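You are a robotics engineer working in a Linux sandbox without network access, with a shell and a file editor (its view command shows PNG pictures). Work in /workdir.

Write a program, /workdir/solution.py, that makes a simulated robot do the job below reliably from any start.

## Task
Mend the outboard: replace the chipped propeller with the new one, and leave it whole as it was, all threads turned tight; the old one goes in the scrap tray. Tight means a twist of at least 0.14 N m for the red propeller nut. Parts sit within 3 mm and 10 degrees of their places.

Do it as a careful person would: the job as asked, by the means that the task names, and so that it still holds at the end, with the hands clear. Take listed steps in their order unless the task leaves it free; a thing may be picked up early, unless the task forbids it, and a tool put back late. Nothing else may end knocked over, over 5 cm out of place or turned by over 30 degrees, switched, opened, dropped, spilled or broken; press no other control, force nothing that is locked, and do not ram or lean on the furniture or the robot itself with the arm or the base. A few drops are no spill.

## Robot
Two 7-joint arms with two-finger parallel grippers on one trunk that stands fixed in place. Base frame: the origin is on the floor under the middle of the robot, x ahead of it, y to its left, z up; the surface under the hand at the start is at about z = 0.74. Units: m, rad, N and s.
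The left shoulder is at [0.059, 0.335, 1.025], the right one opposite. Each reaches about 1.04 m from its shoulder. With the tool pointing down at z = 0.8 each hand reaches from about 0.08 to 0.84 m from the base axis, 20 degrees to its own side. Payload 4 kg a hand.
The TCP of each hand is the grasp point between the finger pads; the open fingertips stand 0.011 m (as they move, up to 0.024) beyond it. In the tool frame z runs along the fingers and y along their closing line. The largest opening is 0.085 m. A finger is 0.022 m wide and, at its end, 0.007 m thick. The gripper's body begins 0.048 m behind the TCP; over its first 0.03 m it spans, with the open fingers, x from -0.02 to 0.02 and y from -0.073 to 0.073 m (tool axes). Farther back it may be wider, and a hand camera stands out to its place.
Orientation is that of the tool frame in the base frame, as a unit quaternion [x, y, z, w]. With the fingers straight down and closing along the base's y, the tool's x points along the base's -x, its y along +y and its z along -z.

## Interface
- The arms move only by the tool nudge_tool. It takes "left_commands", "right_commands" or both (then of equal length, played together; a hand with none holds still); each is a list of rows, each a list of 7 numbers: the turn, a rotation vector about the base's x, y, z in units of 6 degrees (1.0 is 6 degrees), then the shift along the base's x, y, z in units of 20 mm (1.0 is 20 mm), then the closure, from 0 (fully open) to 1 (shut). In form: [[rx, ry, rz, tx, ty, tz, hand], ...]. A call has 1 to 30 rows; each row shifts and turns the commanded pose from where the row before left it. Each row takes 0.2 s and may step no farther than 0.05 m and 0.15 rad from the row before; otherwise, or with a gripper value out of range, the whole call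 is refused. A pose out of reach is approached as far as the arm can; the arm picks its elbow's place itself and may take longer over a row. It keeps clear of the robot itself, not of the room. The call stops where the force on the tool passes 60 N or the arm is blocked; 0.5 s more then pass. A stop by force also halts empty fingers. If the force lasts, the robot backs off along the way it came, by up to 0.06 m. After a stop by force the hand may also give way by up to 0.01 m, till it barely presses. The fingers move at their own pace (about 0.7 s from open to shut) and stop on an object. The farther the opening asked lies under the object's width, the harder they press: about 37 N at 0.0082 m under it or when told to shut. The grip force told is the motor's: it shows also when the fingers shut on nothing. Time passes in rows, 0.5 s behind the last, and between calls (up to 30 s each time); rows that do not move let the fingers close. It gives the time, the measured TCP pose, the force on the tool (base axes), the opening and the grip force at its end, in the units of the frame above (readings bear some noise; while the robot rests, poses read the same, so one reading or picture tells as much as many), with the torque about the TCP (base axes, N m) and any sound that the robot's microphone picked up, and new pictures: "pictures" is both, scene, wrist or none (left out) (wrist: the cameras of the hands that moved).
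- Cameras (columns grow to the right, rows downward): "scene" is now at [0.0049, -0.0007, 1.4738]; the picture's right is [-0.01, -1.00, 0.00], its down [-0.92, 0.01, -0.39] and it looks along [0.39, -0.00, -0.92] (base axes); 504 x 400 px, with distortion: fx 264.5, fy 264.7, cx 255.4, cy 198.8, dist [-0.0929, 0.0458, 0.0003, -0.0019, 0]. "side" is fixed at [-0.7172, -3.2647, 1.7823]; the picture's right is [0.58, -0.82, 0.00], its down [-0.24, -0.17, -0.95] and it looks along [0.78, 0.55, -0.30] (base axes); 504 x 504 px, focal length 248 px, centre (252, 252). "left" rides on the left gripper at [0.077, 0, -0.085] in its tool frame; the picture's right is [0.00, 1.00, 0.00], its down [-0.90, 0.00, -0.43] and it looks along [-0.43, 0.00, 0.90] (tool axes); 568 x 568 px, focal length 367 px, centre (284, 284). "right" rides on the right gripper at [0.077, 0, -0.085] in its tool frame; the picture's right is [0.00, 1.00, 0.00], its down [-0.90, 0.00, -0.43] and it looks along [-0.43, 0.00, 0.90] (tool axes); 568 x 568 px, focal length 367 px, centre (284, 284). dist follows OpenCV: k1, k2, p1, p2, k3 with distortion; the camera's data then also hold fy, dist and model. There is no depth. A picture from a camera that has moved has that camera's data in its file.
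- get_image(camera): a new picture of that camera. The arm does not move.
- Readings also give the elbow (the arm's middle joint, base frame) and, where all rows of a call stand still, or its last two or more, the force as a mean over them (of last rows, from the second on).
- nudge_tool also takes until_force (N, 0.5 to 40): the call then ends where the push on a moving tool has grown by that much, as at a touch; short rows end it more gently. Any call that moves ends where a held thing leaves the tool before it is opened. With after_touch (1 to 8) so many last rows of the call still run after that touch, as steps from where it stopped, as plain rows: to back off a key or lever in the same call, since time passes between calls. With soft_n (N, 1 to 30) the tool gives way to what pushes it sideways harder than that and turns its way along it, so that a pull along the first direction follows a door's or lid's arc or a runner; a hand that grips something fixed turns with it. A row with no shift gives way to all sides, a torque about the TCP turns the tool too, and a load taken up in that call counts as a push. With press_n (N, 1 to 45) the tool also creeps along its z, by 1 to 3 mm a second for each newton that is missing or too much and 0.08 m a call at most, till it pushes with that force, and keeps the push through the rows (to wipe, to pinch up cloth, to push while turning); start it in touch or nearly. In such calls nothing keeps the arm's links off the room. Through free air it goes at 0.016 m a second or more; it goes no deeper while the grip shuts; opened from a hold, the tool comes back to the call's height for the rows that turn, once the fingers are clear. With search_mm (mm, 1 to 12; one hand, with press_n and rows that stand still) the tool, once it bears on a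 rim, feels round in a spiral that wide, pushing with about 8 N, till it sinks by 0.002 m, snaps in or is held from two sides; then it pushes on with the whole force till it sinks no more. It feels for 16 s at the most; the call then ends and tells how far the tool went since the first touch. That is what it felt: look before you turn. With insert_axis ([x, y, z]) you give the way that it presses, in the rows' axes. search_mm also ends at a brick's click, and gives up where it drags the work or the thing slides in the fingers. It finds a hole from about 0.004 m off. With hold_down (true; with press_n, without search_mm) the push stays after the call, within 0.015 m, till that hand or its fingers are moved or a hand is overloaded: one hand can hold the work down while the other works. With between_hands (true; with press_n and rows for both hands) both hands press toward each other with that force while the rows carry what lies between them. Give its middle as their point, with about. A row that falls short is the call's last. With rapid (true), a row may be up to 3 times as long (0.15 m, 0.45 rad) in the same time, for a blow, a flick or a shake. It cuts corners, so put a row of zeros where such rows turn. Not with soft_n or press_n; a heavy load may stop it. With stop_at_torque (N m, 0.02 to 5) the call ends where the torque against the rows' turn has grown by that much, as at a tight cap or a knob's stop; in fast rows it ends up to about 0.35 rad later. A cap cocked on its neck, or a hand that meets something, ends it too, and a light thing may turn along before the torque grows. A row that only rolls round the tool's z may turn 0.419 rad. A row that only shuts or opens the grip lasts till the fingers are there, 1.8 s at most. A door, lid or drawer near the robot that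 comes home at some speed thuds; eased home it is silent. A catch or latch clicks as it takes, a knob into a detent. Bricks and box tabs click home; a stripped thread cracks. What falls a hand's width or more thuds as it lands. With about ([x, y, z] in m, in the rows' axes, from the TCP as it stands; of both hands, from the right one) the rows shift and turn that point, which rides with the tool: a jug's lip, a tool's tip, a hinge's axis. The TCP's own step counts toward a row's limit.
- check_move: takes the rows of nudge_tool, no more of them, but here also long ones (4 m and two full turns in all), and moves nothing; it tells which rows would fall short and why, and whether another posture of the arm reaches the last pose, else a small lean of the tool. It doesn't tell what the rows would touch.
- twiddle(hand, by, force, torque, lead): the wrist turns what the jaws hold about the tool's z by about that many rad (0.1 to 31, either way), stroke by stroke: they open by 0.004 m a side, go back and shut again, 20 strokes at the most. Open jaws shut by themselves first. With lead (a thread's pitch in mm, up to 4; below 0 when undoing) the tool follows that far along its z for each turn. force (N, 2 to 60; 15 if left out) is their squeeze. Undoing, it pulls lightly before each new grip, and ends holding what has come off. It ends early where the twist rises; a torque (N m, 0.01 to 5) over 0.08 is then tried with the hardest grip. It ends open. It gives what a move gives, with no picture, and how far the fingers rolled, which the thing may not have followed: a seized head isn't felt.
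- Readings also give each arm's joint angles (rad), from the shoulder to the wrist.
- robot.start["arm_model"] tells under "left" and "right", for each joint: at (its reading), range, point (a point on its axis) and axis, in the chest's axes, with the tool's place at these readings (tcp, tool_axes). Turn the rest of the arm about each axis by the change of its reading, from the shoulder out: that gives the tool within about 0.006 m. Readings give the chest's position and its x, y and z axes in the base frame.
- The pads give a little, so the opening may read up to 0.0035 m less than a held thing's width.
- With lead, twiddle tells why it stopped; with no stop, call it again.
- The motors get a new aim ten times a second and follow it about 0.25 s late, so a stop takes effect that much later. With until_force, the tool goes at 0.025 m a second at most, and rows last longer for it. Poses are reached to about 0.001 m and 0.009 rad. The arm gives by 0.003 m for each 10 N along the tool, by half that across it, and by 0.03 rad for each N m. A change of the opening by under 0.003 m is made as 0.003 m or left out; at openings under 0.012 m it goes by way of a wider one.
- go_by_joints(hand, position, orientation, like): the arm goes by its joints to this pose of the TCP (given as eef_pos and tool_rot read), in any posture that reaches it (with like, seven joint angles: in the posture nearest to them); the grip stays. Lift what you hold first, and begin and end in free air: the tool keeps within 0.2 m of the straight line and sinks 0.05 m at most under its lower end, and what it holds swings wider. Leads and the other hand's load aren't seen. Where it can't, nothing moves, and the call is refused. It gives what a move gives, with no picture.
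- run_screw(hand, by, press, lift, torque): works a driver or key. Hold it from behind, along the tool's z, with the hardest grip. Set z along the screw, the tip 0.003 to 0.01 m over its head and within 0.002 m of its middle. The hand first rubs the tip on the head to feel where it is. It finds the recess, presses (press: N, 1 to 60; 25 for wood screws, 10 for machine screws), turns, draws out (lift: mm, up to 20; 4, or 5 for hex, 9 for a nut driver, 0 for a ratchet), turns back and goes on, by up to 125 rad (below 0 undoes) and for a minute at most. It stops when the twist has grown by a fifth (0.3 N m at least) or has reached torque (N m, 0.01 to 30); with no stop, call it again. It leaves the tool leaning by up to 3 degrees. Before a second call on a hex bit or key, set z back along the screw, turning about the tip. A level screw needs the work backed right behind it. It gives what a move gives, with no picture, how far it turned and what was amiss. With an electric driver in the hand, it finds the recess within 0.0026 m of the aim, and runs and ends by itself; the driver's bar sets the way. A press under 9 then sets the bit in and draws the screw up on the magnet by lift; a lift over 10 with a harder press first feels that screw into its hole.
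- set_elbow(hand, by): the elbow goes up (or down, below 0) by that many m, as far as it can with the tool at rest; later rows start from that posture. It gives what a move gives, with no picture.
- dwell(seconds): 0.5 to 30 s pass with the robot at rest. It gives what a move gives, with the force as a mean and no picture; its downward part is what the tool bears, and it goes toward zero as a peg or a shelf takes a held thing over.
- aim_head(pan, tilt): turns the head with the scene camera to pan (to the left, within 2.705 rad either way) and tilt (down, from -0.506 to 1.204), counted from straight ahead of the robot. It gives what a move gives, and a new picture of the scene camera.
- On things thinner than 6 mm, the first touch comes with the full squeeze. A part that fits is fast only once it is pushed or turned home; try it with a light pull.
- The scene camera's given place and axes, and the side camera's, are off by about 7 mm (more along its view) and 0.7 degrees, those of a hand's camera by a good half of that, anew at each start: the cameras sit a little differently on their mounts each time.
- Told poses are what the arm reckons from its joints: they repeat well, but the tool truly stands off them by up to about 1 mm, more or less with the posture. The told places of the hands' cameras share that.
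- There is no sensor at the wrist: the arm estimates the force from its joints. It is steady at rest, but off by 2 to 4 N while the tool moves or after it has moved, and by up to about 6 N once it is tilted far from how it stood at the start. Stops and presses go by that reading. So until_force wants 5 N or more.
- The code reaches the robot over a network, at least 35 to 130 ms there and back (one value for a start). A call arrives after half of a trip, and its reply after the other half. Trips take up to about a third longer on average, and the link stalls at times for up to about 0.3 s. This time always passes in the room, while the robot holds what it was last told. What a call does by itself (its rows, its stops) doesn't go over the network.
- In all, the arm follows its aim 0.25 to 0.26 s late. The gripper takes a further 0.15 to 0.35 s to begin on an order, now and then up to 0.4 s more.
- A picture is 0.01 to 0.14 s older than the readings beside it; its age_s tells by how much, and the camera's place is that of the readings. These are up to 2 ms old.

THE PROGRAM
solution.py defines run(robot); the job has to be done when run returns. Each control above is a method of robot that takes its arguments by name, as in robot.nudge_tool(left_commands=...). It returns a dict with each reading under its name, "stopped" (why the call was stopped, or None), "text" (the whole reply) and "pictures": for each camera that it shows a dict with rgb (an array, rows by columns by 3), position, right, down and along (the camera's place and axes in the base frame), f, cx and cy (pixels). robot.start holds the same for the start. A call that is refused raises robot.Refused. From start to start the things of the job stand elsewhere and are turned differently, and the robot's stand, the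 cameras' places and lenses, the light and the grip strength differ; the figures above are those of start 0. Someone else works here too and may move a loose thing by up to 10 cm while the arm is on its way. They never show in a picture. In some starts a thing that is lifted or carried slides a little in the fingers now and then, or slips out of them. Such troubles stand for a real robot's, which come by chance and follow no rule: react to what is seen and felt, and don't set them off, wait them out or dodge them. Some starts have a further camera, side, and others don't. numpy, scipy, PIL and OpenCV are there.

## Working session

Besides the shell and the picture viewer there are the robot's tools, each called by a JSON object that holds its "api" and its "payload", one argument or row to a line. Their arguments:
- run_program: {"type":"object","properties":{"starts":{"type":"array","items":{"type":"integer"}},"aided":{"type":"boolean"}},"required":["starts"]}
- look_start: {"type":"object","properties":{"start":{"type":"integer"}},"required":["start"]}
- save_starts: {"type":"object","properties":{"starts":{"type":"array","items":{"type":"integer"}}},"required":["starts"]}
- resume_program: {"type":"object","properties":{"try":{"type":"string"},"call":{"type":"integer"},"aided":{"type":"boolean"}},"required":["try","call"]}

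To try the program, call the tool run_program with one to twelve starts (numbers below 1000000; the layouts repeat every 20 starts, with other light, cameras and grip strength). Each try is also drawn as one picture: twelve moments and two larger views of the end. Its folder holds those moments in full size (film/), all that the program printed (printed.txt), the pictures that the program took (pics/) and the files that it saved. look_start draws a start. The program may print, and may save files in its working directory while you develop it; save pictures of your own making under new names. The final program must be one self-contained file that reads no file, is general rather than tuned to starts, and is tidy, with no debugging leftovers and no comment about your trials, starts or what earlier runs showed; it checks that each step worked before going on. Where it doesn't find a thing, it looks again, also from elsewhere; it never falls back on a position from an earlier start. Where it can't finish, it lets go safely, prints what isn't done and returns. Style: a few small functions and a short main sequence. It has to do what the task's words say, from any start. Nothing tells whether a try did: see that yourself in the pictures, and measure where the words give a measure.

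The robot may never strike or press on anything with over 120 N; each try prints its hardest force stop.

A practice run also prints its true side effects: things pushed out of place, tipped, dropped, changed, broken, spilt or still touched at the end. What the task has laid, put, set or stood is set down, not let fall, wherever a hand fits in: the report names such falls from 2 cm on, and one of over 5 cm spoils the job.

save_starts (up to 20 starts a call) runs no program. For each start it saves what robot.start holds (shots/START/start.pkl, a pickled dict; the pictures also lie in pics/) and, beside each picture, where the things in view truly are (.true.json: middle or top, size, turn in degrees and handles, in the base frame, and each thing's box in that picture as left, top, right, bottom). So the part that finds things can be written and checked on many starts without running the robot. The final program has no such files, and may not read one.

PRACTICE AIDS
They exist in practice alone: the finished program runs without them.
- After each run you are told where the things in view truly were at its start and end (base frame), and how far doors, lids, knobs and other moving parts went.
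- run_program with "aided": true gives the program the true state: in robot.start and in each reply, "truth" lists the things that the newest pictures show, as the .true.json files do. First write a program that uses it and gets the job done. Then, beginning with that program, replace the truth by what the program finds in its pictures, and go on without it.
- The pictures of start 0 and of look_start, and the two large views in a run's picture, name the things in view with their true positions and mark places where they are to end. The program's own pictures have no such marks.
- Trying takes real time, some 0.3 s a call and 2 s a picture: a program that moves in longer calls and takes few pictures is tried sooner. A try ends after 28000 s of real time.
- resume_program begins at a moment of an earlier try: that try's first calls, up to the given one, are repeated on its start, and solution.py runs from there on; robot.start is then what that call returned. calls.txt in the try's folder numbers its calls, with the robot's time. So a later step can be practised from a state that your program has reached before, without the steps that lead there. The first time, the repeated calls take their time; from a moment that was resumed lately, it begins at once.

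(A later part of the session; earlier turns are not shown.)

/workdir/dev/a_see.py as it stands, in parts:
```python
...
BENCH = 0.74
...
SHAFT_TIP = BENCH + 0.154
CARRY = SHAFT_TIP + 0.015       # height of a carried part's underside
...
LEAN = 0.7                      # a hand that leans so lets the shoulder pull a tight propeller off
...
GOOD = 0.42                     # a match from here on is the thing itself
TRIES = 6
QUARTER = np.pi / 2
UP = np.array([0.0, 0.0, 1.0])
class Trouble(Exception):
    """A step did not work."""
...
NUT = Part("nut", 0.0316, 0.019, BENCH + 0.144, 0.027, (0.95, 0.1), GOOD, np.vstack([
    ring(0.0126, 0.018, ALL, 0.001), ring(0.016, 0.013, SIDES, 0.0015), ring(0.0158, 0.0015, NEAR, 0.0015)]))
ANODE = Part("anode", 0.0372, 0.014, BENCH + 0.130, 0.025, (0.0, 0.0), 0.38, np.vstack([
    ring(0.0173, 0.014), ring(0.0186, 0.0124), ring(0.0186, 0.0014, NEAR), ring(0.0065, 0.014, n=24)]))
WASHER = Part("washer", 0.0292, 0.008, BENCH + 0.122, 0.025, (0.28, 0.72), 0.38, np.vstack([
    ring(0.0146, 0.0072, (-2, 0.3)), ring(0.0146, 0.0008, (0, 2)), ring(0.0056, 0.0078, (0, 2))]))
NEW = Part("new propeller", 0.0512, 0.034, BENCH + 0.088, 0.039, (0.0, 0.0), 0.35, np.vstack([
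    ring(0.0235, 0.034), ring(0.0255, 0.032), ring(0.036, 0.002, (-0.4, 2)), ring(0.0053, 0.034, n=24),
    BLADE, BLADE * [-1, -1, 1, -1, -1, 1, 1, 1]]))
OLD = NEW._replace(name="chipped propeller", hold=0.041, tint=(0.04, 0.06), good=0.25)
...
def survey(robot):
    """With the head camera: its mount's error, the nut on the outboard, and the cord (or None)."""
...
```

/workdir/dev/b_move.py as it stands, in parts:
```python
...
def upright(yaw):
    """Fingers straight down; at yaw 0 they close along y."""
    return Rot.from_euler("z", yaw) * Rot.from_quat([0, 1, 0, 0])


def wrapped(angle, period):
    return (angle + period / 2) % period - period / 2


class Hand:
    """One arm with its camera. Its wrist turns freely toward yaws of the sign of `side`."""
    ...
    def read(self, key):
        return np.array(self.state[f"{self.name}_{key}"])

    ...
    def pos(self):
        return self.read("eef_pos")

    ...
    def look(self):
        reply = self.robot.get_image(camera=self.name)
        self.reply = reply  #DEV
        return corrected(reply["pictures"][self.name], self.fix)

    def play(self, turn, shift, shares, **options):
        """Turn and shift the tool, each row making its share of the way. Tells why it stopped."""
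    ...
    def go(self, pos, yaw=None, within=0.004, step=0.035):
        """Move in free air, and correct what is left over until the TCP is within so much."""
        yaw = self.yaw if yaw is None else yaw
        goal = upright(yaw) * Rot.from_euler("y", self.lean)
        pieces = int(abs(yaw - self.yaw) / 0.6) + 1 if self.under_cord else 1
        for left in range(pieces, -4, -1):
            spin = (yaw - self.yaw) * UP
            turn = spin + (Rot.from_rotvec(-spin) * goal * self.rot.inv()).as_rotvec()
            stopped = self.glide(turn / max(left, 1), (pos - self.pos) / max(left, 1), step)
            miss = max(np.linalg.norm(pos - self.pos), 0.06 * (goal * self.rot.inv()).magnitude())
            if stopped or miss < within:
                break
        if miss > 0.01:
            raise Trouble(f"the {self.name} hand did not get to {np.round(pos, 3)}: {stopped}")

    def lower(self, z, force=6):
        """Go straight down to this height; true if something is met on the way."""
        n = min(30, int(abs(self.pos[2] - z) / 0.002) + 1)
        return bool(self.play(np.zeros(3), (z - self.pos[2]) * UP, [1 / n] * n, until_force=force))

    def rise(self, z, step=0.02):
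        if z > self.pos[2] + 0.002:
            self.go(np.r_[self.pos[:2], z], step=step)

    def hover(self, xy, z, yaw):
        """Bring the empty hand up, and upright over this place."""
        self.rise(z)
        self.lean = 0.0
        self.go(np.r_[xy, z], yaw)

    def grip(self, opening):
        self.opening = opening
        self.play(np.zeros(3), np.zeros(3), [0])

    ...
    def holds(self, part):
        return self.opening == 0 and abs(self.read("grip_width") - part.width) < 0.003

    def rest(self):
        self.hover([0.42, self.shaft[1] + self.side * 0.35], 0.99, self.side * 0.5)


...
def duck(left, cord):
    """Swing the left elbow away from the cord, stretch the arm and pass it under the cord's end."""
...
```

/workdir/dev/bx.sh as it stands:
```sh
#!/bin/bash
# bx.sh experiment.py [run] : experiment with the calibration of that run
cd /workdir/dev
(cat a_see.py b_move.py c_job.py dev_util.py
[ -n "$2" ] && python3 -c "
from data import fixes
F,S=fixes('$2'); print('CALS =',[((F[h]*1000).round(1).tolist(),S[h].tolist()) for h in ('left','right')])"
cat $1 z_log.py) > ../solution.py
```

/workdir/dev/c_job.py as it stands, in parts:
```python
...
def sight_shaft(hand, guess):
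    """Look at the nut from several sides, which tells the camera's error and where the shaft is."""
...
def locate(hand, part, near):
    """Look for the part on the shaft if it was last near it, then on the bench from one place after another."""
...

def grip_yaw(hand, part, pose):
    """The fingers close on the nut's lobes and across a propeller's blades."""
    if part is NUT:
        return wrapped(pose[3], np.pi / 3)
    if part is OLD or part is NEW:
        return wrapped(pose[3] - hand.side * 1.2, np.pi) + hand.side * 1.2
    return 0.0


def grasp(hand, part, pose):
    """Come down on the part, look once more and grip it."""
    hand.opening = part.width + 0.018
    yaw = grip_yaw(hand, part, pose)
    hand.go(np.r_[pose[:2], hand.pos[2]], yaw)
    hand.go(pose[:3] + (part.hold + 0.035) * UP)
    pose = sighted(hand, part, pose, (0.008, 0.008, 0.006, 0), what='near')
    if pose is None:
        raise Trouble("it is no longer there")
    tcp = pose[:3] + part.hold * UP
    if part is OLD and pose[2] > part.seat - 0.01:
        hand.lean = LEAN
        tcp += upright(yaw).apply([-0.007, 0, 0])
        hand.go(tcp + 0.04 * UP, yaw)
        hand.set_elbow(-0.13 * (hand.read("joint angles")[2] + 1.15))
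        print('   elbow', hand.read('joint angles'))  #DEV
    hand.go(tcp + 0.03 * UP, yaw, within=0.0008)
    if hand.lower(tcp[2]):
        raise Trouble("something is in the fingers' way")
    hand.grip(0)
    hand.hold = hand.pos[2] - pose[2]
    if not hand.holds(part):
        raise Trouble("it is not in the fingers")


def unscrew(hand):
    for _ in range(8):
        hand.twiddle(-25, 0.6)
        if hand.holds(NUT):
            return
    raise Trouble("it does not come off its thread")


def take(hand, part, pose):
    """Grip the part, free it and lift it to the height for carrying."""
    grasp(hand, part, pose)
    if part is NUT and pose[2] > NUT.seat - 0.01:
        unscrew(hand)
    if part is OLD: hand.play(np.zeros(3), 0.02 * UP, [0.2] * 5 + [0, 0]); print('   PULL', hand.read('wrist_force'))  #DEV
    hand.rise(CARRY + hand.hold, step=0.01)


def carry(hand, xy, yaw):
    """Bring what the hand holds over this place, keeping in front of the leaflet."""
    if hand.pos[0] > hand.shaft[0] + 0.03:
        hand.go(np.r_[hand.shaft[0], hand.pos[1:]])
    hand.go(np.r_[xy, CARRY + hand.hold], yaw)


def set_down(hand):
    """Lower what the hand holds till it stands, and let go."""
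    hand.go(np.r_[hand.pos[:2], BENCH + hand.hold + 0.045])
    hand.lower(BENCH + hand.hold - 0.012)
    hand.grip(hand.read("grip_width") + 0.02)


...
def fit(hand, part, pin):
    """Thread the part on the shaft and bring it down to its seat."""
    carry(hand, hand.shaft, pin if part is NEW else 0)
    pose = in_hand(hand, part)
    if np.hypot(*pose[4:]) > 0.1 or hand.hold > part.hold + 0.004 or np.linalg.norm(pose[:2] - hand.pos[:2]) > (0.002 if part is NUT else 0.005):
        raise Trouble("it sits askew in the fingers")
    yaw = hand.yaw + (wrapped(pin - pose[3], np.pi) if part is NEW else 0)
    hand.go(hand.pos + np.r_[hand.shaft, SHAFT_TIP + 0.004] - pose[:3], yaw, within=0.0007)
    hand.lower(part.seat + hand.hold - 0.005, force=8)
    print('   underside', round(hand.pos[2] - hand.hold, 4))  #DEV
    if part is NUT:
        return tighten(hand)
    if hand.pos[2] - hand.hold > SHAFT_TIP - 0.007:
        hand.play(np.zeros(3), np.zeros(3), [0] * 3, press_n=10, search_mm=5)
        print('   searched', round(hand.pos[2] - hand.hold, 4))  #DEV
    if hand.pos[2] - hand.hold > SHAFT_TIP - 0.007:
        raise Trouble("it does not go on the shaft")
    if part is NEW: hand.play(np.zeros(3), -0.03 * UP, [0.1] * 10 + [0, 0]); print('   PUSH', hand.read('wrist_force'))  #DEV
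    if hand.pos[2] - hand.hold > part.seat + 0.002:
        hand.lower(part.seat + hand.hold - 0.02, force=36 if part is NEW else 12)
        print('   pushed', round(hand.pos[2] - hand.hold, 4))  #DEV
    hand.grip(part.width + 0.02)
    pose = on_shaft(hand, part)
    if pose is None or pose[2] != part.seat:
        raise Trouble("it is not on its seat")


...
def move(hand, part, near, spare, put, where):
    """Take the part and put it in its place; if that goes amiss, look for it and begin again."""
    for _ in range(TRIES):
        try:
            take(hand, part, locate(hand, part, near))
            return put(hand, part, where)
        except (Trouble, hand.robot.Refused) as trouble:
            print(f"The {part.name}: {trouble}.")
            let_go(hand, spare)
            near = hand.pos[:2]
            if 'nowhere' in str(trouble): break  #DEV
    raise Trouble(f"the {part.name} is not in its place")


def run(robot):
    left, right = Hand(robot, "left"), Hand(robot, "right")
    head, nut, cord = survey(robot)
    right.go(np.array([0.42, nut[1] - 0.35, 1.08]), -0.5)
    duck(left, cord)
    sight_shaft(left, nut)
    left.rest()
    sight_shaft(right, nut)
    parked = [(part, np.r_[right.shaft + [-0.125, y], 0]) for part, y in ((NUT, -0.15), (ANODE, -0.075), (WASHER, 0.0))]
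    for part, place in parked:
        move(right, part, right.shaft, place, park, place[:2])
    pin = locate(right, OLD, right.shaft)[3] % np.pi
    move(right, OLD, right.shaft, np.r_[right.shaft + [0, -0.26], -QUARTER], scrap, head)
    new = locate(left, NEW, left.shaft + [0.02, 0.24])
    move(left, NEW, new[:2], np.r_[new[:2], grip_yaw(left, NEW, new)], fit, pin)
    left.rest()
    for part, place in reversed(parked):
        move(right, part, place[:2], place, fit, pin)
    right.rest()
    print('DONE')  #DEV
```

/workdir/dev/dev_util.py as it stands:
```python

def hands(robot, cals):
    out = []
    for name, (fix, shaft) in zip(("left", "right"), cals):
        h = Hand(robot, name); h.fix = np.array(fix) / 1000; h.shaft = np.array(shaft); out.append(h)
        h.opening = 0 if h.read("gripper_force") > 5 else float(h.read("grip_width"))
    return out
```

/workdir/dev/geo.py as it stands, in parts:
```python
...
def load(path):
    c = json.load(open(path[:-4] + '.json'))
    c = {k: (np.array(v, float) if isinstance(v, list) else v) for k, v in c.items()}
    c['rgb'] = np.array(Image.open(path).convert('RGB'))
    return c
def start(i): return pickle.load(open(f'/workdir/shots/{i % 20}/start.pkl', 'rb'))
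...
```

{"api": "run_program", "payload": {
  "starts": [0,1,2,3,4,7,8,9,10,11,12,13],
  "aided": true
}}

```text
start 0: the program ran to its end; ended at 300 s after 41 calls; force stops 0; side effects: propeller washer on the floor; propeller nut is still touched; picture: runs/027_start0/film.png
truly, at the start (base frame, m): new propeller middle [0.459, 0.179, 0.757], turned 160.0 degrees; brass thrust washer middle [0.423, -0.055, 0.866], turned -90.0 degrees; zinc anode middle [0.423, -0.055, 0.877], turned -90.0 degrees; red propeller nut middle [0.423, -0.055, 0.893], turned -90.0 degrees; chipped propeller middle [0.423, -0.055, 0.845], turned -90.0 degrees; scrap tray top [0.423, -0.317, 0.743], turned 90.0 degrees; scrap tray middle [0.423, -0.317, 0.755], turned -90.0 degrees; electric outboard leaflet middle [0.681, -0.001, 0.873], turned -87.0 degrees
truly, at the end (base frame, m): new propeller middle [0.459, 0.179, 0.757], turned 160.0 degrees; zinc anode middle [0.118, -0.126, 0.053], turned -78.0 degrees; red propeller nut middle [0.015, -0.261, 0.756], turned -162.0 degrees; chipped propeller middle [0.423, -0.055, 0.845], turned -88.0 degrees; scrap tray top [0.423, -0.317, 0.743], turned 90.0 degrees; scrap tray middle [0.423, -0.317, 0.755], turned -90.0 degrees; remote receiver middle [0.563, -0.62, 0.752], turned 0.0 degrees; electric outboard leaflet middle [0.681, -0.001, 0.873], turned -87.0 degrees; decoy wing middle [0.316, -0.71, 0.759], turned 0.0 degrees

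start 1: the program ran to its end; ended at 328 s after 54 calls; force stops 0; side effects: propeller nut on the floor; picture: runs/027_start1/film.png
truly, at the start (base frame, m): new propeller middle [0.37, 0.321, 0.757], turned -53.0 degrees; zinc anode middle [0.423, 0.095, 0.877], turned -90.0 degrees; red propeller nut middle [0.423, 0.095, 0.893], turned -90.0 degrees; chipped propeller middle [0.423, 0.095, 0.845], turned -90.0 degrees; scrap tray top [0.423, -0.167, 0.743], turned 90.0 degrees; scrap tray middle [0.423, -0.167, 0.755], turned -90.0 degrees; electric outboard leaflet middle [0.701, 0.107, 0.873], turned -86.0 degrees
truly, at the end (base frame, m): new propeller middle [0.37, 0.321, 0.757], turned -53.0 degrees; brass thrust washer middle [0.327, -0.051, 0.755], turned 37.0 degrees; zinc anode middle [0.485, -0.269, 0.763], turned -99.0 degrees; red propeller nut middle [0.27, -0.74, 0.009], turned -51.0 degrees; chipped propeller middle [0.423, 0.095, 0.846], turned -88.0 degrees; scrap tray top [0.423, -0.167, 0.743], turned 90.0 degrees; scrap tray middle [0.423, -0.167, 0.755], turned -90.0 degrees; remote receiver middle [0.563, -0.47, 0.752], turned 0.0 degrees; decoy wing middle [0.316, -0.56, 0.759], turned 0.0 degrees

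start 2: the program ran to its end; ended at 354 s after 63 calls; force stops 0; side effects: propeller anode on the floor; propeller anode was dropped, not set down; picture: runs/027_start2/film.png
truly, at the start (base frame, m): new propeller middle [0.438, 0.255, 0.757], turned 147.0 degrees; zinc anode middle [0.473, 0.045, 0.877], turned -90.0 degrees; red propeller nut middle [0.473, 0.045, 0.893], turned -90.0 degrees; chipped propeller middle [0.473, 0.045, 0.845], turned -90.0 degrees; scrap tray top [0.473, -0.217, 0.743], turned 90.0 degrees; scrap tray middle [0.473, -0.217, 0.755], turned -90.0 degrees
truly, at the end (base frame, m): new propeller middle [0.438, 0.255, 0.757], turned 147.0 degrees; brass thrust washer middle [0.35, -0.025, 0.755], turned 123.0 degrees; zinc anode middle [-0.009, -0.25, 0.007], turned -42.0 degrees; red propeller nut middle [0.454, -0.064, 0.749], turned -84.0 degrees; chipped propeller middle [0.473, 0.045, 0.845], turned -88.0 degrees; scrap tray top [0.473, -0.219, 0.743], turned 90.0 degrees; scrap tray middle [0.473, -0.219, 0.755], turned -90.0 degrees; remote receiver middle [0.613, -0.52, 0.752], turned 0.0 degrees; decoy wing middle [0.366, -0.61, 0.759], turned 0.0 degrees

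start 3: the program ran to its end; ended at 254 s after 23 calls; force stops 0; side effects: none; picture: runs/027_start3/film.png
truly, at the start (base frame, m): new propeller middle [0.564, 0.236, 0.757], turned -41.0 degrees; brass thrust washer middle [0.623, -0.005, 0.866], turned -90.0 degrees; zinc anode middle [0.623, -0.005, 0.877], turned -90.0 degrees; red propeller nut middle [0.623, -0.005, 0.893], turned -90.0 degrees; chipped propeller middle [0.623, -0.005, 0.845], turned -90.0 degrees; scrap tray top [0.623, -0.267, 0.743], turned 90.0 degrees
truly, at the end (base frame, m):

start 4: the program ran to its end; ended at 305 s after 43 calls; force stops 0; side effects: none; picture: runs/027_start4/film.png
truly, at the start (base frame, m): new propeller middle [0.57, 0.338, 0.757], turned 121.0 degrees; zinc anode middle [0.473, 0.095, 0.877], turned -90.0 degrees; red propeller nut middle [0.473, 0.095, 0.893], turned -90.0 degrees; chipped propeller middle [0.473, 0.095, 0.845], turned -90.0 degrees; scrap tray top [0.473, -0.167, 0.743], turned 90.0 degrees; scrap tray middle [0.473, -0.167, 0.755], turned -90.0 degrees; electric outboard leaflet middle [0.735, -0.018, 0.873], turned -99.0 degrees
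truly, at the end (base frame, m):

start 7: the program ran to its end; ended at 303 s after 45 calls; force stops 0; side effects: propeller anode on the floor; propeller washer is still touched; picture: runs/027_start7/film.png
truly, at the start (base frame, m): new propeller middle [0.346, 0.253, 0.757], turned -49.0 degrees; zinc anode middle [0.423, -0.005, 0.877], turned -90.0 degrees; red propeller nut middle [0.423, -0.005, 0.893], turned -90.0 degrees; chipped propeller middle [0.423, -0.005, 0.845], turned -90.0 degrees; scrap tray top [0.423, -0.267, 0.743], turned 90.0 degrees; scrap tray middle [0.423, -0.267, 0.755], turned -90.0 degrees; electric outboard leaflet middle [0.659, -0.049, 0.873], turned -88.0 degrees
truly, at the end (base frame, m): new propeller middle [0.346, 0.253, 0.757], turned -49.0 degrees; zinc anode middle [0.367, -0.032, 0.007], turned 15.0 degrees; red propeller nut middle [0.301, -0.129, 0.756], turned -170.0 degrees; chipped propeller middle [0.423, -0.005, 0.845], turned -90.0 degrees; scrap tray top [0.423, -0.267, 0.743], turned 90.0 degrees; scrap tray middle [0.423, -0.267, 0.755], turned -90.0 degrees; remote receiver middle [0.563, -0.57, 0.752], turned 0.0 degrees; decoy wing middle [0.316, -0.66, 0.759], turned 0.0 degrees; electric outboard leaflet middle [0.659, -0.049, 0.873], turned -88.0 degrees

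start 8: the program ran to its end; ended at 331 s after 55 calls; force stops 0; side effects: propeller anode on the floor; picture: runs/027_start8/film.png
truly, at the start (base frame, m): new propeller middle [0.471, 0.16, 0.757], turned -113.0 degrees; brass thrust washer middle [0.523, -0.055, 0.866], turned -90.0 degrees; zinc anode middle [0.523, -0.055, 0.877], turned -90.0 degrees; red propeller nut middle [0.523, -0.055, 0.893], turned -90.0 degrees; chipped propeller middle [0.523, -0.055, 0.845], turned -90.0 degrees; scrap tray top [0.523, -0.317, 0.743], turned 90.0 degrees; scrap tray middle [0.523, -0.317, 0.755], turned -90.0 degrees
truly, at the end (base frame, m): new propeller middle [0.471, 0.16, 0.757], turned -113.0 degrees; brass thrust washer middle [0.556, -0.221, 0.748], turned -124.0 degrees; zinc anode middle [0.168, -0.022, 0.007], turned -122.0 degrees; red propeller nut middle [0.373, -0.144, 0.756], turned -87.0 degrees; chipped propeller middle [0.523, -0.055, 0.846], turned -88.0 degrees; scrap tray top [0.523, -0.317, 0.743], turned 90.0 degrees; scrap tray middle [0.523, -0.317, 0.755], turned -90.0 degrees; decoy wing middle [0.416, -0.71, 0.759], turned 0.0 degrees; remote receiver middle [0.663, -0.62, 0.752], turned 0.0 degrees

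start 9: the program ran to its end; ended at 256 s after 22 calls; force stops 0; side effects: none; picture: runs/027_start9/film.png
truly, at the start (base frame, m): new propeller middle [0.45, 0.252, 0.757], turned 34.0 degrees; zinc anode middle [0.473, 0.045, 0.877], turned -90.0 degrees; red propeller nut middle [0.473, 0.045, 0.893], turned -90.0 degrees; chipped propeller middle [0.473, 0.045, 0.845], turned -90.0 degrees; scrap tray top [0.473, -0.217, 0.743], turned 90.0 degrees; scrap tray middle [0.473, -0.217, 0.755], turned -90.0 degrees; electric outboard leaflet middle [0.717, 0.132, 0.873], turned -102.0 degrees
truly, at the end (base frame, m):

start 10: the program ran to its end; ended at 280 s after 34 calls; force stops 0; side effects: none; picture: runs/027_start10/film.png
truly, at the start (base frame, m): new propeller middle [0.562, 0.213, 0.757], turned 18.0 degrees; brass thrust washer middle [0.473, -0.105, 0.866], turned -90.0 degrees; zinc anode middle [0.473, -0.105, 0.877], turned -90.0 degrees; red propeller nut middle [0.473, -0.105, 0.893], turned -90.0 degrees; chipped propeller middle [0.473, -0.105, 0.845], turned -90.0 degrees; scrap tray top [0.473, -0.367, 0.743], turned 90.0 degrees; scrap tray middle [0.473, -0.367, 0.755], turned -90.0 degrees; electric outboard leaflet middle [0.726, -0.161, 0.873], turned -90.0 degrees
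truly, at the end (base frame, m):

start 11: the program ran to its end; ended at 300 s after 43 calls; force stops 0; side effects: propeller nut is still touched; picture: runs/027_start11/film.png
truly, at the start (base frame, m): new propeller middle [0.413, 0.218, 0.757], turned -100.0 degrees; zinc anode middle [0.473, 0.045, 0.877], turned -90.0 degrees; red propeller nut middle [0.473, 0.045, 0.893], turned -90.0 degrees; chipped propeller middle [0.473, 0.045, 0.845], turned -90.0 degrees; scrap tray top [0.473, -0.217, 0.743], turned 90.0 degrees; scrap tray middle [0.473, -0.217, 0.755], turned -90.0 degrees
truly, at the end (base frame, m):

start 12: the program ran to its end; ended at 359 s after 67 calls; force stops 0; side effects: propeller washer on the floor; propeller anode on the floor; propeller nut on the floor; propeller anode was dropped, not set down; picture: runs/027_start12/film.png
truly, at the start (base frame, m): new propeller middle [0.366, 0.292, 0.757], turned 174.0 degrees; zinc anode middle [0.423, -0.005, 0.877], turned -90.0 degrees; red propeller nut middle [0.423, -0.005, 0.893], turned -90.0 degrees; chipped propeller middle [0.423, -0.005, 0.845], turned -90.0 degrees; scrap tray top [0.423, -0.267, 0.743], turned 90.0 degrees; scrap tray middle [0.423, -0.267, 0.755], turned -90.0 degrees; electric outboard leaflet middle [0.692, 0.052, 0.873], turned -96.0 degrees
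truly, at the end (base frame, m): new propeller middle [0.366, 0.292, 0.757], turned 174.0 degrees; zinc anode middle [2.682, -1.729, 0.019], turned 132.0 degrees; red propeller nut middle [0.286, 0.1, 0.016], turned 108.0 degrees; chipped propeller middle [0.423, -0.005, 0.846], turned -88.0 degrees; scrap tray top [0.423, -0.267, 0.743], turned 90.0 degrees; scrap tray middle [0.423, -0.267, 0.755], turned -90.0 degrees; remote receiver middle [0.563, -0.57, 0.752], turned 0.0 degrees; decoy wing middle [0.316, -0.66, 0.759], turned 0.0 degrees

start 13: the program ran to its end; ended at 355 s after 64 calls; force stops 0; side effects: propeller anode on the floor; propeller anode was dropped, not set down; picture: runs/027_start13/film.png
truly, at the start (base frame, m): new propeller middle [0.567, 0.21, 0.757], turned 163.0 degrees; zinc anode middle [0.423, -0.105, 0.877], turned -90.0 degrees; red propeller nut middle [0.423, -0.105, 0.893], turned -90.0 degrees; chipped propeller middle [0.423, -0.105, 0.845], turned -90.0 degrees; scrap tray top [0.423, -0.367, 0.743], turned 90.0 degrees; electric outboard leaflet middle [0.698, -0.161, 0.873], turned -86.0 degrees; scrap tray middle [0.423, -0.367, 0.755], turned -90.0 degrees
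truly, at the end (base frame, m): new propeller middle [0.567, 0.21, 0.757], turned 163.0 degrees; brass thrust washer middle [0.361, -0.208, 0.744], turned -93.0 degrees; zinc anode middle [1.922, 1.111, 0.019], turned 46.0 degrees; red propeller nut middle [0.331, -0.242, 0.756], turned -24.0 degrees; chipped propeller middle [0.423, -0.105, 0.845], turned -88.0 degrees; scrap tray top [0.423, -0.368, 0.743], turned 90.0 degrees; scrap tray middle [0.423, -0.368, 0.755], turned -90.0 degrees; remote receiver middle [0.563, -0.67, 0.752], turned 0.0 degrees; decoy wing middle [0.316, -0.76, 0.759], turned 0.0 degrees; electric outboard leaflet middle [0.698, -0.161, 0.873], turned -86.0 degrees
```

```bash
cd /workdir; grep -h "^ X" runs/027*/log.txt | sort -k4,4 -k3,3n; grep -c "^ slip" runs/027*/log.txt | cut -d/ -f2,3 | tr '\n' ' '
```

```text
 X washer 0.013 0.0 ([-0.092, 0.008, 0.004], 0)
 X washer 0.013 0.0 None
 X nut 0.019 0.0 ([-0.15, -0.089, 0.016], 86)
 X anode 0.03 0.0 ([-0.139, -0.014, 0.007], 180)
 X anode 0.049 0.0 ([-0.056, -0.027, -0.733], 180)
 X anode 0.054 0.0 ([1.497, 1.214, -0.721], 90)
 X anode 0.066 0.0 None
 X nut 0.07 0.0 ([-0.137, 0.105, -0.724], 86)
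 X anode 0.071 0.0 ([-0.149, 0.004, 0.007], 0)
 X nut 0.01 0.9 ([-0.153, -0.835, -0.731], 0)
 X nut 0.013 0.9 ([-0.408, -0.206, 0.016], 86)
 X washer 0.017 0.9 ([-0.182, 0.074, -0.725], 85)
 X anode 0.025 0.9 ([-0.482, -0.295, -0.733], 180)
 X anode 0.036 0.9 ([-0.151, -0.131, 0.007], 0)
 X washer 0.04 0.9 None
 X washer 0.043 0.9 ([-0.123, -0.07, 0.015], 90)
 X nut 0.07 0.9 ([-0.092, -0.137, 0.016], 86)
 X washer 0.075 0.9 ([0.033, -0.166, 0.008], 0)
 X nut 0.078 0.9 ([0.027, -0.114, 0.016], 86)
 X washer 0.089 0.9 ([-0.062, -0.103, 0.004], 0)
 X nut 0.093 0.9 None
 X nut 0.095 0.9 ([-0.019, -0.109, 0.009], 180)
 X anode 0.019 1.57 ([-0.305, -0.071, -0.687], 0)
 X anode 0.026 1.57 ([-0.143, -0.083, 0.007], 0)
 X anode 0.03 1.57 ([2.259, -1.724, -0.721], 90)
 X anode 0.043 1.57 ([-0.125, -0.054, 0.007], 0)
 X nut 0.044 1.57 ([-0.122, -0.124, 0.016], 86)
 X nut 0.046 1.57 None
 X anode 0.047 1.57 ([-0.355, 0.033, -0.733], 0)
 X washer 0.054 1.57 ([-0.096, -0.146, 0.015], 90)
 X anode 0.058 1.57 ([-0.36, 0.023, -0.675], 90)
 X anode 0.061 1.57 ([-0.101, -0.023, 0.007], 180)
 X anode 0.067 1.57 ([-0.188, -0.02, 0.007], 0)
 X anode 0.076 1.57 ([-0.155, -0.238, 0.007], 180)
 X nut 0.077 1.57 ([-0.38, -0.137, -0.591], 180)
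 X washer 0.083 1.57 None
 X nut 0.084 1.57 ([0.145, -0.101, 0.017], 39)
 X anode 0.098 1.57 ([0.062, -0.364, 0.023], 90)
027_start0/log.txt:0 027_start1/log.txt:0 027_start10/log.txt:0 027_start11/log.txt:1 027_start12/log.txt:0 027_start13/log.txt:0 027_start2/log.txt:0 027_start3/log.txt:0 027_start4/log.txt:0 027_start7/log.txt:0 027_start8/log.txt:0 027_start9/log.txt:0 
```

```bash
cd /workdir; grep -n "PULL" -A9 runs/020_start12/log.txt | cut -c1-170; cd dev; cat > x7.py <<'EOF'

def run(robot):
    import os
    rng = np.random.default_rng(int.from_bytes(os.urandom(4), 'little'))
    _, h = hands(robot, CALS); h.hold = 0.041; part = OLD
    def truth(part):
        for pan, tilt in ((0, 1.1), (-0.5, 1.1), (0.5, 1.1)):
            r = robot.aim_head(pan=pan, tilt=tilt)
            T = [t for t in r['truth'] if t['name'].endswith(part.name) and 'centre' in t]
            if T: return T[0]
    h.lean = LEAN
    for k in range(6):
        if k:
            if t is None or t['centre'][2] < 0.7 or t['tilt'] > 12: break
            pose = np.r_[t['centre'][:2], t['centre'][2] - part.height / 2, np.radians(t['yaw']), 0, 0]
            h.opening = part.width + 0.018
            h.hover(pose[:2], 0.95, grip_yaw(h, part, pose))
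            h.go(pose[:3] + (part.hold + 0.03) * UP, within=0.001)
            if h.lower(pose[2] + part.hold): print('blocked'); break
            h.grip(0); h.hold = part.hold
            if not h.holds(part): print('missed'); break
            h.rise(CARRY + h.hold)
        a = rng.choice([0, 1.57])
        d = rng.uniform(0.01, 0.2 if a else 0.11) if k else rng.uniform(0.1, 0.2) if a else rng.uniform(0.06, 0.11)
        h.go(np.r_[h.shaft - d * np.array([np.cos(a), np.sin(a)]), CARRY + h.hold], -QUARTER)
        h.grip(0.075); h.state = robot.dwell(seconds=2.5)
        h.hover([0.42, h.shaft[1] - 0.4], 1.05, 0)
        t = truth(part)
        print('X', round(d, 3), a, t and ((np.array(t['centre']) - np.r_[h.shaft, BENCH]).round(3).tolist(), t['tilt'], t['yaw']))
EOF
bash bx.sh x7.py 020_start12
```

```text
158:   PULL [  3.5   5.2 -13.5]
159-#119 t421 nudge_t r  [0.4221, -0.0125, 0.9551] [-90.1  40.5  -0.1] F [-0.2, -0.2, -2.5] w 0.0508 30.8 E 1.3448  
160-#120 t422 nudge_t r  [0.4222, -0.0125, 0.9494] [-89.6  39.9  -0.1] F [-0.4, -0.2, -0.7] w 0.0508 30.8 E 1.3431  
161-#121 aim_head {'pan': -0.4, 'tilt': 1.0}
162-   tray 0.64 [ 0.422 -0.265  0.74   1.568  0.     0.   ]
163-#122 t428 nudge_t r  [0.4225, -0.265, 0.9499] [-89.8  40.6   0.6] F [-1.4, 2.1, 1.0] w 0.0508 30.2 E 1.297  
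164-#123 aim_head {'pan': -0.4, 'tilt': 1.0}
165-   tray 0.57 [ 0.421 -0.263  0.74   1.565  0.     0.   ]
166-#124 t432 nudge_t r  [0.4206, -0.2628, 0.9491] [-90.5  39.9  -0.4] F [-1.6, 0.2, 0.5] w 0.0508 30.3 E 1.3  
167-#125 t434 nudge_t r  [0.4203, -0.2626, 0.8256] [-90.5  39.9  -0.1] F [0.3, 1.3, 0.2] w 0.0508 30.3 E 1.2368  
```

{"api": "resume_program", "payload": {
  "try": "020_start12",
  "call": 120,
  "aided": true
}}

```text
start 12: the program ran to its end; ended at 437 s after 7 calls; force stops 0; side effects: chipped propeller is still touched; chipped propeller was dropped, not set down; picture: runs/028_start12/film.png
truly, at the start (base frame, m): new propeller middle [0.366, 0.292, 0.757], turned 174.0 degrees; zinc anode middle [0.423, -0.005, 0.877], turned -90.0 degrees; red propeller nut middle [0.423, -0.005, 0.893], turned -90.0 degrees; chipped propeller middle [0.423, -0.005, 0.845], turned -90.0 degrees; scrap tray top [0.423, -0.267, 0.743], turned 90.0 degrees; scrap tray middle [0.423, -0.267, 0.755], turned -90.0 degrees; electric outboard leaflet middle [0.692, 0.052, 0.873], turned -96.0 degrees
truly, at the end (base frame, m): new propeller middle [0.366, 0.292, 0.757], turned 174.0 degrees; brass thrust washer middle [0.297, -0.004, 0.744], turned -90.0 degrees; zinc anode middle [0.297, -0.079, 0.747], turned -90.0 degrees; red propeller nut middle [0.298, -0.154, 0.749], turned -91.0 degrees; chipped propeller middle [0.197, 0.036, 0.747], turned -90.0 degrees; scrap tray top [0.423, -0.267, 0.743], turned 90.0 degrees; scrap tray middle [0.423, -0.267, 0.755], turned -90.0 degrees; distributor cap middle [0.513, 0.62, 0.79], turned -90.0 degrees; remote receiver middle [0.563, -0.57, 0.752], turned 0.0 degrees;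 decoy wing middle [0.316, -0.66, 0.759], turned 0.0 degrees; electric outboard leaflet middle [0.692, 0.052, 0.873], turned -96.0 degrees; battery hatch middle [0.563, -0.705, 0.752], turned -90.0 degrees
X 0.066 0.0 ([-0.225, 0.041, 0.007], 148, -90.0)
```

{"api": "resume_program", "payload": {
  "try": "020_start12",
  "call": 120,
  "aided": true
}}

```text
start 12: the program ran to its end; ended at 437 s after 7 calls; force stops 0; side effects: chipped propeller is still touched; chipped propeller was dropped, not set down; picture: runs/029_start12/film.png
truly, at the start (base frame, m): new propeller middle [0.366, 0.292, 0.757], turned 174.0 degrees; zinc anode middle [0.423, -0.005, 0.877], turned -90.0 degrees; red propeller nut middle [0.423, -0.005, 0.893], turned -90.0 degrees; chipped propeller middle [0.423, -0.005, 0.845], turned -90.0 degrees; scrap tray top [0.423, -0.267, 0.743], turned 90.0 degrees; scrap tray middle [0.423, -0.267, 0.755], turned -90.0 degrees; electric outboard leaflet middle [0.692, 0.052, 0.873], turned -96.0 degrees
truly, at the end (base frame, m): new propeller middle [0.366, 0.292, 0.757], turned 174.0 degrees; brass thrust washer middle [0.295, -0.003, 0.744], turned -90.0 degrees; zinc anode middle [0.297, -0.079, 0.747], turned -90.0 degrees; red propeller nut middle [0.298, -0.154, 0.749], turned -91.0 degrees; chipped propeller middle [0.191, 0.011, 0.734], turned -90.0 degrees; scrap tray top [0.423, -0.267, 0.743], turned 90.0 degrees; scrap tray middle [0.423, -0.267, 0.755], turned -90.0 degrees; distributor cap middle [0.513, 0.62, 0.79], turned -90.0 degrees; remote receiver middle [0.563, -0.57, 0.752], turned 0.0 degrees; decoy wing middle [0.316, -0.66, 0.759], turned 0.0 degrees; electric outboard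 leaflet middle [0.692, 0.052, 0.873], turned -96.0 degrees; battery hatch middle [0.563, -0.705, 0.752], turned -90.0 degrees
X 0.071 0.0 ([-0.231, 0.016, -0.006], 175, -90.0)
```

{"api": "resume_program", "payload": {
  "try": "020_start12",
  "call": 120,
  "aided": true
}}

```text
start 12: the program ran to its end; ended at 438 s after 7 calls; force stops 0; side effects: chipped propeller was dropped, not set down; picture: runs/030_start12/film.png
truly, at the start (base frame, m): new propeller middle [0.366, 0.292, 0.757], turned 174.0 degrees; zinc anode middle [0.423, -0.005, 0.877], turned -90.0 degrees; red propeller nut middle [0.423, -0.005, 0.893], turned -90.0 degrees; chipped propeller middle [0.423, -0.005, 0.845], turned -90.0 degrees; scrap tray top [0.423, -0.267, 0.743], turned 90.0 degrees; scrap tray middle [0.423, -0.267, 0.755], turned -90.0 degrees; electric outboard leaflet middle [0.692, 0.052, 0.873], turned -96.0 degrees
truly, at the end (base frame, m): new propeller middle [0.366, 0.292, 0.757], turned 174.0 degrees; brass thrust washer middle [0.297, -0.004, 0.744], turned -90.0 degrees; zinc anode middle [0.297, -0.079, 0.747], turned -90.0 degrees; red propeller nut middle [0.298, -0.154, 0.749], turned -91.0 degrees; chipped propeller middle [0.423, -0.182, 0.772], turned -109.0 degrees; scrap tray top [0.423, -0.267, 0.743], turned 90.0 degrees; scrap tray middle [0.423, -0.267, 0.755], turned -90.0 degrees; distributor cap middle [0.513, 0.62, 0.79], turned -90.0 degrees; remote receiver middle [0.563, -0.57, 0.752], turned 0.0 degrees; decoy wing middle [0.316, -0.66, 0.759], turned 0.0 degrees; electric outboard leaflet middle [0.692, 0.052, 0.873], turned -96.0 degrees; battery hatch middle [0.563, -0.705, 0.752], turned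 -90.0 degrees
X 0.163 1.57 ([0.001, -0.177, 0.032], 19, -109.0)
```

{"api": "resume_program", "payload": {
  "try": "020_start12",
  "call": 120,
  "aided": true
}}

```text
start 12: the program ran to its end; ended at 438 s after 7 calls; force stops 0; side effects: chipped propeller was dropped, not set down; picture: runs/031_start12/film.png
truly, at the start (base frame, m): new propeller middle [0.366, 0.292, 0.757], turned 174.0 degrees; zinc anode middle [0.423, -0.005, 0.877], turned -90.0 degrees; red propeller nut middle [0.423, -0.005, 0.893], turned -90.0 degrees; chipped propeller middle [0.423, -0.005, 0.845], turned -90.0 degrees; scrap tray top [0.423, -0.267, 0.743], turned 90.0 degrees; scrap tray middle [0.423, -0.267, 0.755], turned -90.0 degrees; electric outboard leaflet middle [0.692, 0.052, 0.873], turned -96.0 degrees
truly, at the end (base frame, m): new propeller middle [0.366, 0.292, 0.757], turned 174.0 degrees; brass thrust washer middle [0.297, -0.004, 0.744], turned -90.0 degrees; zinc anode middle [0.297, -0.079, 0.747], turned -90.0 degrees; red propeller nut middle [0.298, -0.154, 0.749], turned -91.0 degrees; chipped propeller middle [0.419, -0.19, 0.772], turned -90.0 degrees; scrap tray top [0.423, -0.267, 0.743], turned 90.0 degrees; scrap tray middle [0.423, -0.267, 0.755], turned -90.0 degrees; distributor cap middle [0.513, 0.62, 0.79], turned -90.0 degrees; remote receiver middle [0.563, -0.57, 0.752], turned 0.0 degrees; decoy wing middle [0.316, -0.66, 0.759], turned 0.0 degrees; electric outboard leaflet middle [0.692, 0.052, 0.873], turned -96.0 degrees; battery hatch middle [0.563, -0.705, 0.752], turned -90.0 degrees
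X 0.188 1.57 ([-0.003, -0.185, 0.032], 19, -90.0)
```

{"api": "resume_program", "payload": {
  "try": "020_start12",
  "call": 120,
  "aided": true
}}

```text
start 12: the program ran to its end; ended at 497 s after 34 calls; force stops 0; side effects: chipped propeller was dropped, not set down; picture: runs/032_start12/film.png
truly, at the start (base frame, m): new propeller middle [0.366, 0.292, 0.757], turned 174.0 degrees; zinc anode middle [0.423, -0.005, 0.877], turned -90.0 degrees; red propeller nut middle [0.423, -0.005, 0.893], turned -90.0 degrees; chipped propeller middle [0.423, -0.005, 0.845], turned -90.0 degrees; scrap tray top [0.423, -0.267, 0.743], turned 90.0 degrees; scrap tray middle [0.423, -0.267, 0.755], turned -90.0 degrees; electric outboard leaflet middle [0.692, 0.052, 0.873], turned -96.0 degrees
truly, at the end (base frame, m): new propeller middle [0.366, 0.292, 0.757], turned 174.0 degrees; zinc anode middle [0.297, -0.079, 0.747], turned -90.0 degrees; red propeller nut middle [0.298, -0.154, 0.749], turned -91.0 degrees; chipped propeller middle [0.295, 0.011, 0.764], turned -113.0 degrees; scrap tray top [0.423, -0.267, 0.743], turned 90.0 degrees; scrap tray middle [0.423, -0.267, 0.755], turned -90.0 degrees; distributor cap middle [0.513, 0.62, 0.79], turned -90.0 degrees; remote receiver middle [0.563, -0.57, 0.752], turned 0.0 degrees; electric outboard leaflet middle [0.692, 0.052, 0.873], turned -96.0 degrees; decoy wing middle [0.316, -0.66, 0.759], turned 0.0 degrees
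X 0.109 0.0 ([-0.132, 0.031, 0.023], 10, -97.0)
X 0.049 0.0 ([-0.298, 0.009, 0.017], 0, -81.0)
Traceback (most recent call last):
  File "solution.py", line 735, in run
  File "solution.py", line 704, in run
  File "solution.py", line 348, in hover
  File "solution.py", line 333, in go
<run_path>.Trouble: the right hand did not get to [ 0.42  -0.405  1.05 ]: None
```

```bash
cd /workdir; python3 - <<'EOF'
import pickle,glob
s=pickle.load(open(sorted(glob.glob('shots/*/start.pkl'))[0],'rb'))
print(s['arm_model']['right']['range'])
EOF
grep -h "   elbow" runs/020*/log.txt | head -3; cat dev/data.py | head -14; cat dev/t5.py; grep -h "   down\|   bench" runs/020*/log.txt | awk '{print $1,$2,$3,$4}' | sort | awk '{k=$1" "$2; v=($3~/^[0-9]/)?$3:$4; n[k]++; if(!(k in lo)||v<lo[k])lo[k]=v; if(v>hi[k])hi[k]=v} END{for(k in n)print k,n[k],lo[k],hi[k]}'; sed -n 1,30p runs/020_start12/log.txt | grep -m1 joint
```

```text
[[-3.05433, 3.05433], [-2.19911, 2.19911], [-3.05433, 3.05433], [0.03491, 2.53073], [-3.05433, 3.05433], [-2.04204, 2.04204], [-3.05433, 3.05433]]
   elbow [-0.122  0.848 -1.086  1.873  0.508  0.339  0.525]
   elbow [-0.251  0.887 -1.086  1.787  0.325  0.466  0.838]
   elbow [-0.393  0.778 -1.096  2.004  0.15   0.374  1.012]
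import sys; sys.path.insert(0,'/workdir/dev')
import json,glob,re,numpy as np
from geo import load
def looks(run):
    run=glob.glob(f'/workdir/runs/{run}*')[0]
    files=sorted((f for f in glob.glob(run+'/pics/*.png') if re.search(r'_(left|right)\.png',f) and '/000_' not in f),key=lambda f:int(f.split('/')[-1].split('_')[0]))
    L=[l for l in open(run+'/log.txt') if ' look ' in l]
    out=[]
    for f,l in zip(files,L):
        T={t[0]:(np.array(t[1]),t[2],t[3]) for t in json.loads(l.split('TRUTH')[1])}
        p=load(f); p['T']=T; p['n']=int(l.split()[0][1:]); p['hand']=f.split('_')[-1][:-4]; p['file']=f
        out.append(p)
    return out
def fixes(run):
from data import *
from a_see import *
from multiprocessing import Pool
import collections
cv2.setNumThreads(1)
np.set_printoptions(suppress=True,linewidth=200,precision=2)
K={'washer':('thruwas',WASHER),'anode':('zincano',ANODE),'nut':('propnut',NUT),'new propeller':('newpro',NEW),'chipped propeller':('chippro',OLD)}
def job(run):
    out=[]
    for p in noted(run):
        if p['what']=='sight': continue
        k,part=K[p['part']]
        if k not in p['T']: continue
        c,yaw,_=p['T'][k]; t=c-UP*part.height/2
        if abs(t[2]-part.seat)<0.001: t[2]=part.seat
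        q,s=refine(p,part.rims,np.r_[t,np.radians(yaw+90*(part is NUT)),0,0],[0.002,0.002,0.002,0.02,0,0])
        out.append((p['part'],p['what'],(q[2]-t[2])*1000,s,*tint(p,part.rims,q)))
    return out
if __name__=='__main__':
    D=collections.defaultdict(list)
    for r in sum(Pool(2).map(job,sys.argv[1:]),[]): D[r[:2]].append(r[2:])
    for k,v in sorted(D.items()): v=np.array(v); print(k,len(v),'dz',v[:,0].mean().round(1),v[:,0].std().round(1),'score,tint',v[:,1:].min(0),v[:,1:].max(0))
bench nut 8 0.59 0.64
bench new 16 0.47 0.66
bench anode 18 0.29 0.65
down anode 7 0.53 0.59
down chipped 7 0.47 0.49
bench washer 9 0.62 0.72
down washer 7 0.66 0.7
down nut 8 0.51 0.61
```

```bash
cd /workdir/dev; cp a_see.py a_see.v1; cp b_move.py b_move.v1; cp c_job.py c_job.v1; python3 - <<'EOF'
def sub(f, pairs):
    s=open(f).read()
    for a,b in pairs:
        assert s.count(a)==1,(a,s.count(a))
        s=s.replace(a,b)
    open(f,'w').write(s)
sub('a_see.py',[("TRIES = 6\n","SWIVELS = (0, 0, -0.8, 0.8, 0, -1.5, 1.5, 0)    # the hand's extra yaw, try after try\n")])
sub('b_move.py',[
("""        for left in range(pieces, -4, -1):
""","""        for to_go in range(pieces, -4, -1):
"""),
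("turn / max(left, 1), (pos - self.pos) / max(left, 1), step)","turn / max(to_go, 1), (pos - self.pos) / max(to_go, 1), step)"),
('''    def lower(self, z, force=6):
        """Go straight down to this height; true if something is met on the way."""
        n = min(30, int(abs(self.pos[2] - z) / 0.002) + 1)
        return bool(self.play(np.zeros(3), (z - self.pos[2]) * UP, [1 / n] * n, until_force=force))
''','''    def feel(self, shift, force=6):
        """Shift the tool slowly; true if something is met on the way."""
        n = min(30, int(np.linalg.norm(shift) / 0.002) + 1)
        return bool(self.play(np.zeros(3), shift, [1 / n] * n, until_force=force))

    def feel_to(self, z, force=6):
        return self.feel((z - self.pos[2]) * UP, force)
'''),
("""        \"\"\"Bring the empty hand up, and upright over this place.\"\"\"
        self.rise(z)
        self.lean = 0.0
""","""        \"\"\"Bring the empty hand up, then open and upright over this place.\"\"\"
        self.rise(z)
        self.lean, self.opening = 0.0, 0.085
"""),
])
s=open('c_job.py').read().replace('hand.lower(','hand.feel_to('); open('c_job.py','w').write(s)
sub('c_job.py',[
('''def grip_yaw(hand, part, pose):
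    """The fingers close on the nut's lobes and across a propeller's blades."""
    if part is NUT:
        return wrapped(pose[3], np.pi / 3)
    if part is OLD or part is NEW:
        return wrapped(pose[3] - hand.side * 1.2, np.pi) + hand.side * 1.2
    return 0.0
''','''def grip_yaw(hand, part, pose, swivel=0):
    """The fingers close across a propeller's blades, else with the camera away from the outboard."""
    if part is OLD or part is NEW:
        return wrapped(pose[3] - hand.side * 1.2, np.pi) + hand.side * 1.2
    dx, dy = hand.shaft - pose[:2]
    yaw = 0 if np.hypot(dx, dy) < 0.02 else np.round(np.arctan2(dy, dx) / QUARTER) * QUARTER + swivel
    if part is NUT:
        yaw += wrapped(pose[3] - yaw, np.pi / 3)
    return wrapped(yaw - hand.side * 2.3, 2 * np.pi) + hand.side * 2.3
'''),
('''def grasp(hand, part, pose):''','''def grasp(hand, part, pose, swivel):'''),
('''    yaw = grip_yaw(hand, part, pose)
    hand.go(np.r_[pose[:2], hand.pos[2]], yaw)
    hand.go(pose[:3] + (part.hold + 0.035) * UP)
''','''    yaw = grip_yaw(hand, part, pose, swivel)
    hand.go(np.r_[pose[:2], hand.pos[2]], yaw)
    if hand.feel_to(pose[2] + part.hold + 0.035, force=10):
        raise Trouble("something is in the hand's way")
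'''),
('''def take(hand, part, pose):
    """Grip the part, free it and lift it to the height for carrying."""
    grasp(hand, part, pose)
    if part is NUT and pose[2] > NUT.seat - 0.01:
        unscrew(hand)
    if part is OLD: hand.play(np.zeros(3), 0.02 * UP, [0.2] * 5 + [0, 0]); print('   PULL', hand.read('wrist_force'))  #DEV
    hand.rise(CARRY + hand.hold, step=0.01)
''','''def take(hand, part, pose, swivel):
    """Grip the part, free it and lift it to the height for carrying."""
    grasp(hand, part, pose, swivel)
    if pose[2] > part.seat - 0.01:
        if part is NUT:
            unscrew(hand)
        if hand.feel_to(SHAFT_TIP + hand.hold, force=40 if part is OLD or part is NEW else 12):
            raise Trouble("it does not come off the shaft")
    hand.rise(CARRY + hand.hold)
'''),
("hand.hold > part.hold + 0.004 or np.linalg.norm(pose[:2] - hand.pos[:2]) > (0.002 if part is NUT else 0.005)","hand.hold > part.hold + 0.005 or np.linalg.norm(pose[:2] - hand.pos[:2]) > (0.003 if part is NUT else 0.005)"),
('''    for _ in range(TRIES):
        try:
            take(hand, part, locate(hand, part, near))
''','''    for swivel in SWIVELS:
        try:
            take(hand, part, locate(hand, part, near), swivel)
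'''),
('''raise Trouble(f"the {part.name} is not in its place")''','''raise Trouble(f"could not {put.__name__} the {part.name}")'''),
("[-0.125, y], 0]) for part, y in ((NUT, -0.15), (ANODE, -0.075), (WASHER, 0.0))]","[-0.11, y], 0]) for part, y in ((NUT, -0.07), (ANODE, 0.0), (WASHER, 0.07))]"),
])
EOF
cat > x8.py <<'EOF'

def run(robot):
    import os
    rng = np.random.default_rng(int.from_bytes(os.urandom(4), 'little'))
    left, h = Hand(robot, "left"), Hand(robot, "right")
    right = h
    head, nut, cord = survey(robot)
    right.go(np.array([0.42, nut[1] - 0.35, 1.08]), -0.5)
    duck(left, cord)
    sight_shaft(left, nut)
    left.rest()
    sight_shaft(right, nut)
    def shots(h, part, places):
        t = None
        for xy in places:
            h.hover(xy, 0.95, 0); h.look(); print('   SHOT', part.name)
            t = next((t for t in h.reply['truth'] if t['name'].endswith(part.name) and 'centre' in t), t)
        print('X', part.name, t and ((np.array(t['centre']) - np.r_[h.shaft, BENCH]).round(3).tolist(), t['tilt']))
        if t and t['centre'][2] > 0.7 and t['centre'][0] < h.shaft[0] + 0.08:
            h.hover(t['centre'][:2], 0.95, 0); h.look(); print('   SHOT', part.name)
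            if part not in (OLD, NEW) or 1:
                h.hover(t['centre'][:2], 0.95, h.side * QUARTER)
                h.feel_to(max(t['centre'][2] + 0.065, 0.87 if np.linalg.norm(t['centre'][:2] - h.shaft) < 0.1 else 0), 10); h.look(); print('   SHOT', part.name)
        return t
    parked = [(part, np.r_[right.shaft + [-0.11, y], 0]) for part, y in ((NUT, -0.07), (ANODE, 0.0), (WASHER, 0.07))]
    for part, place in parked:
        move(right, part, right.shaft, place, park, place[:2])
    def drop(h, part, xy, yaw):
        carry(h, xy, yaw); h.grip(0.075); h.state = robot.dwell(seconds=2.5)
        shots(h, part, [xy, h.shaft + [-0.12, h.side * 0.05], h.shaft + [0.05, h.side * 0.2]])
    for (part, place), y in zip(parked, (-0.22, -0.13, -0.03)):
        try:
            def grab(h, part, where): pass
            move(h, part, place[:2], place, grab, None)
            h.go(np.r_[h.shaft + [-0.14, y], 0.83], -QUARTER)
            h.lean = -0.4; h.go(h.pos)
            h.lean = 0; h.go(h.pos); set_down(h)
            xy = h.pos[:2]; z = BENCH + part.hold - 0.002
            h.rise(0.81); h.lean = -0.38
            off = upright(-QUARTER).apply([0.006, 0, 0])
            h.go(np.r_[xy, 0.80] + off, within=0.001); h.feel_to(z); h.grip(0)
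            h.rise(0.82); h.lean = 1.15; h.go(np.r_[xy, 0.82], -QUARTER + rng.uniform(-0.7, 0.1))
            h.feel_to(0.75); h.grip(part.width + 0.02); h.state = robot.dwell(seconds=1)
            shots(h, part, [xy + rng.uniform(-0.1, 0.1, 2), xy + rng.uniform(-0.1, 0.1, 2)])
        except Trouble as e:
            print('X', e); h.grip(0.06)
    try:
        take(h, OLD, locate(h, OLD, h.shaft), 0)
        drop(h, OLD, h.shaft + [0, -rng.uniform(0.02, 0.2)], -QUARTER)
    except Trouble as e:
        print('X', e); h.grip(0.075)
    h.rest()
    move(left, NEW, left.shaft + [0.02, 0.24], np.r_[left.shaft + [0, 0.24], QUARTER], grab, None)
    drop(left, NEW, left.shaft + [0, rng.uniform(0.02, 0.17)], QUARTER)
EOF
bash bx.sh x8.py; python3 -c "import ast;ast.parse(open('../solution.py').read())"
```

```text
(no output)
```

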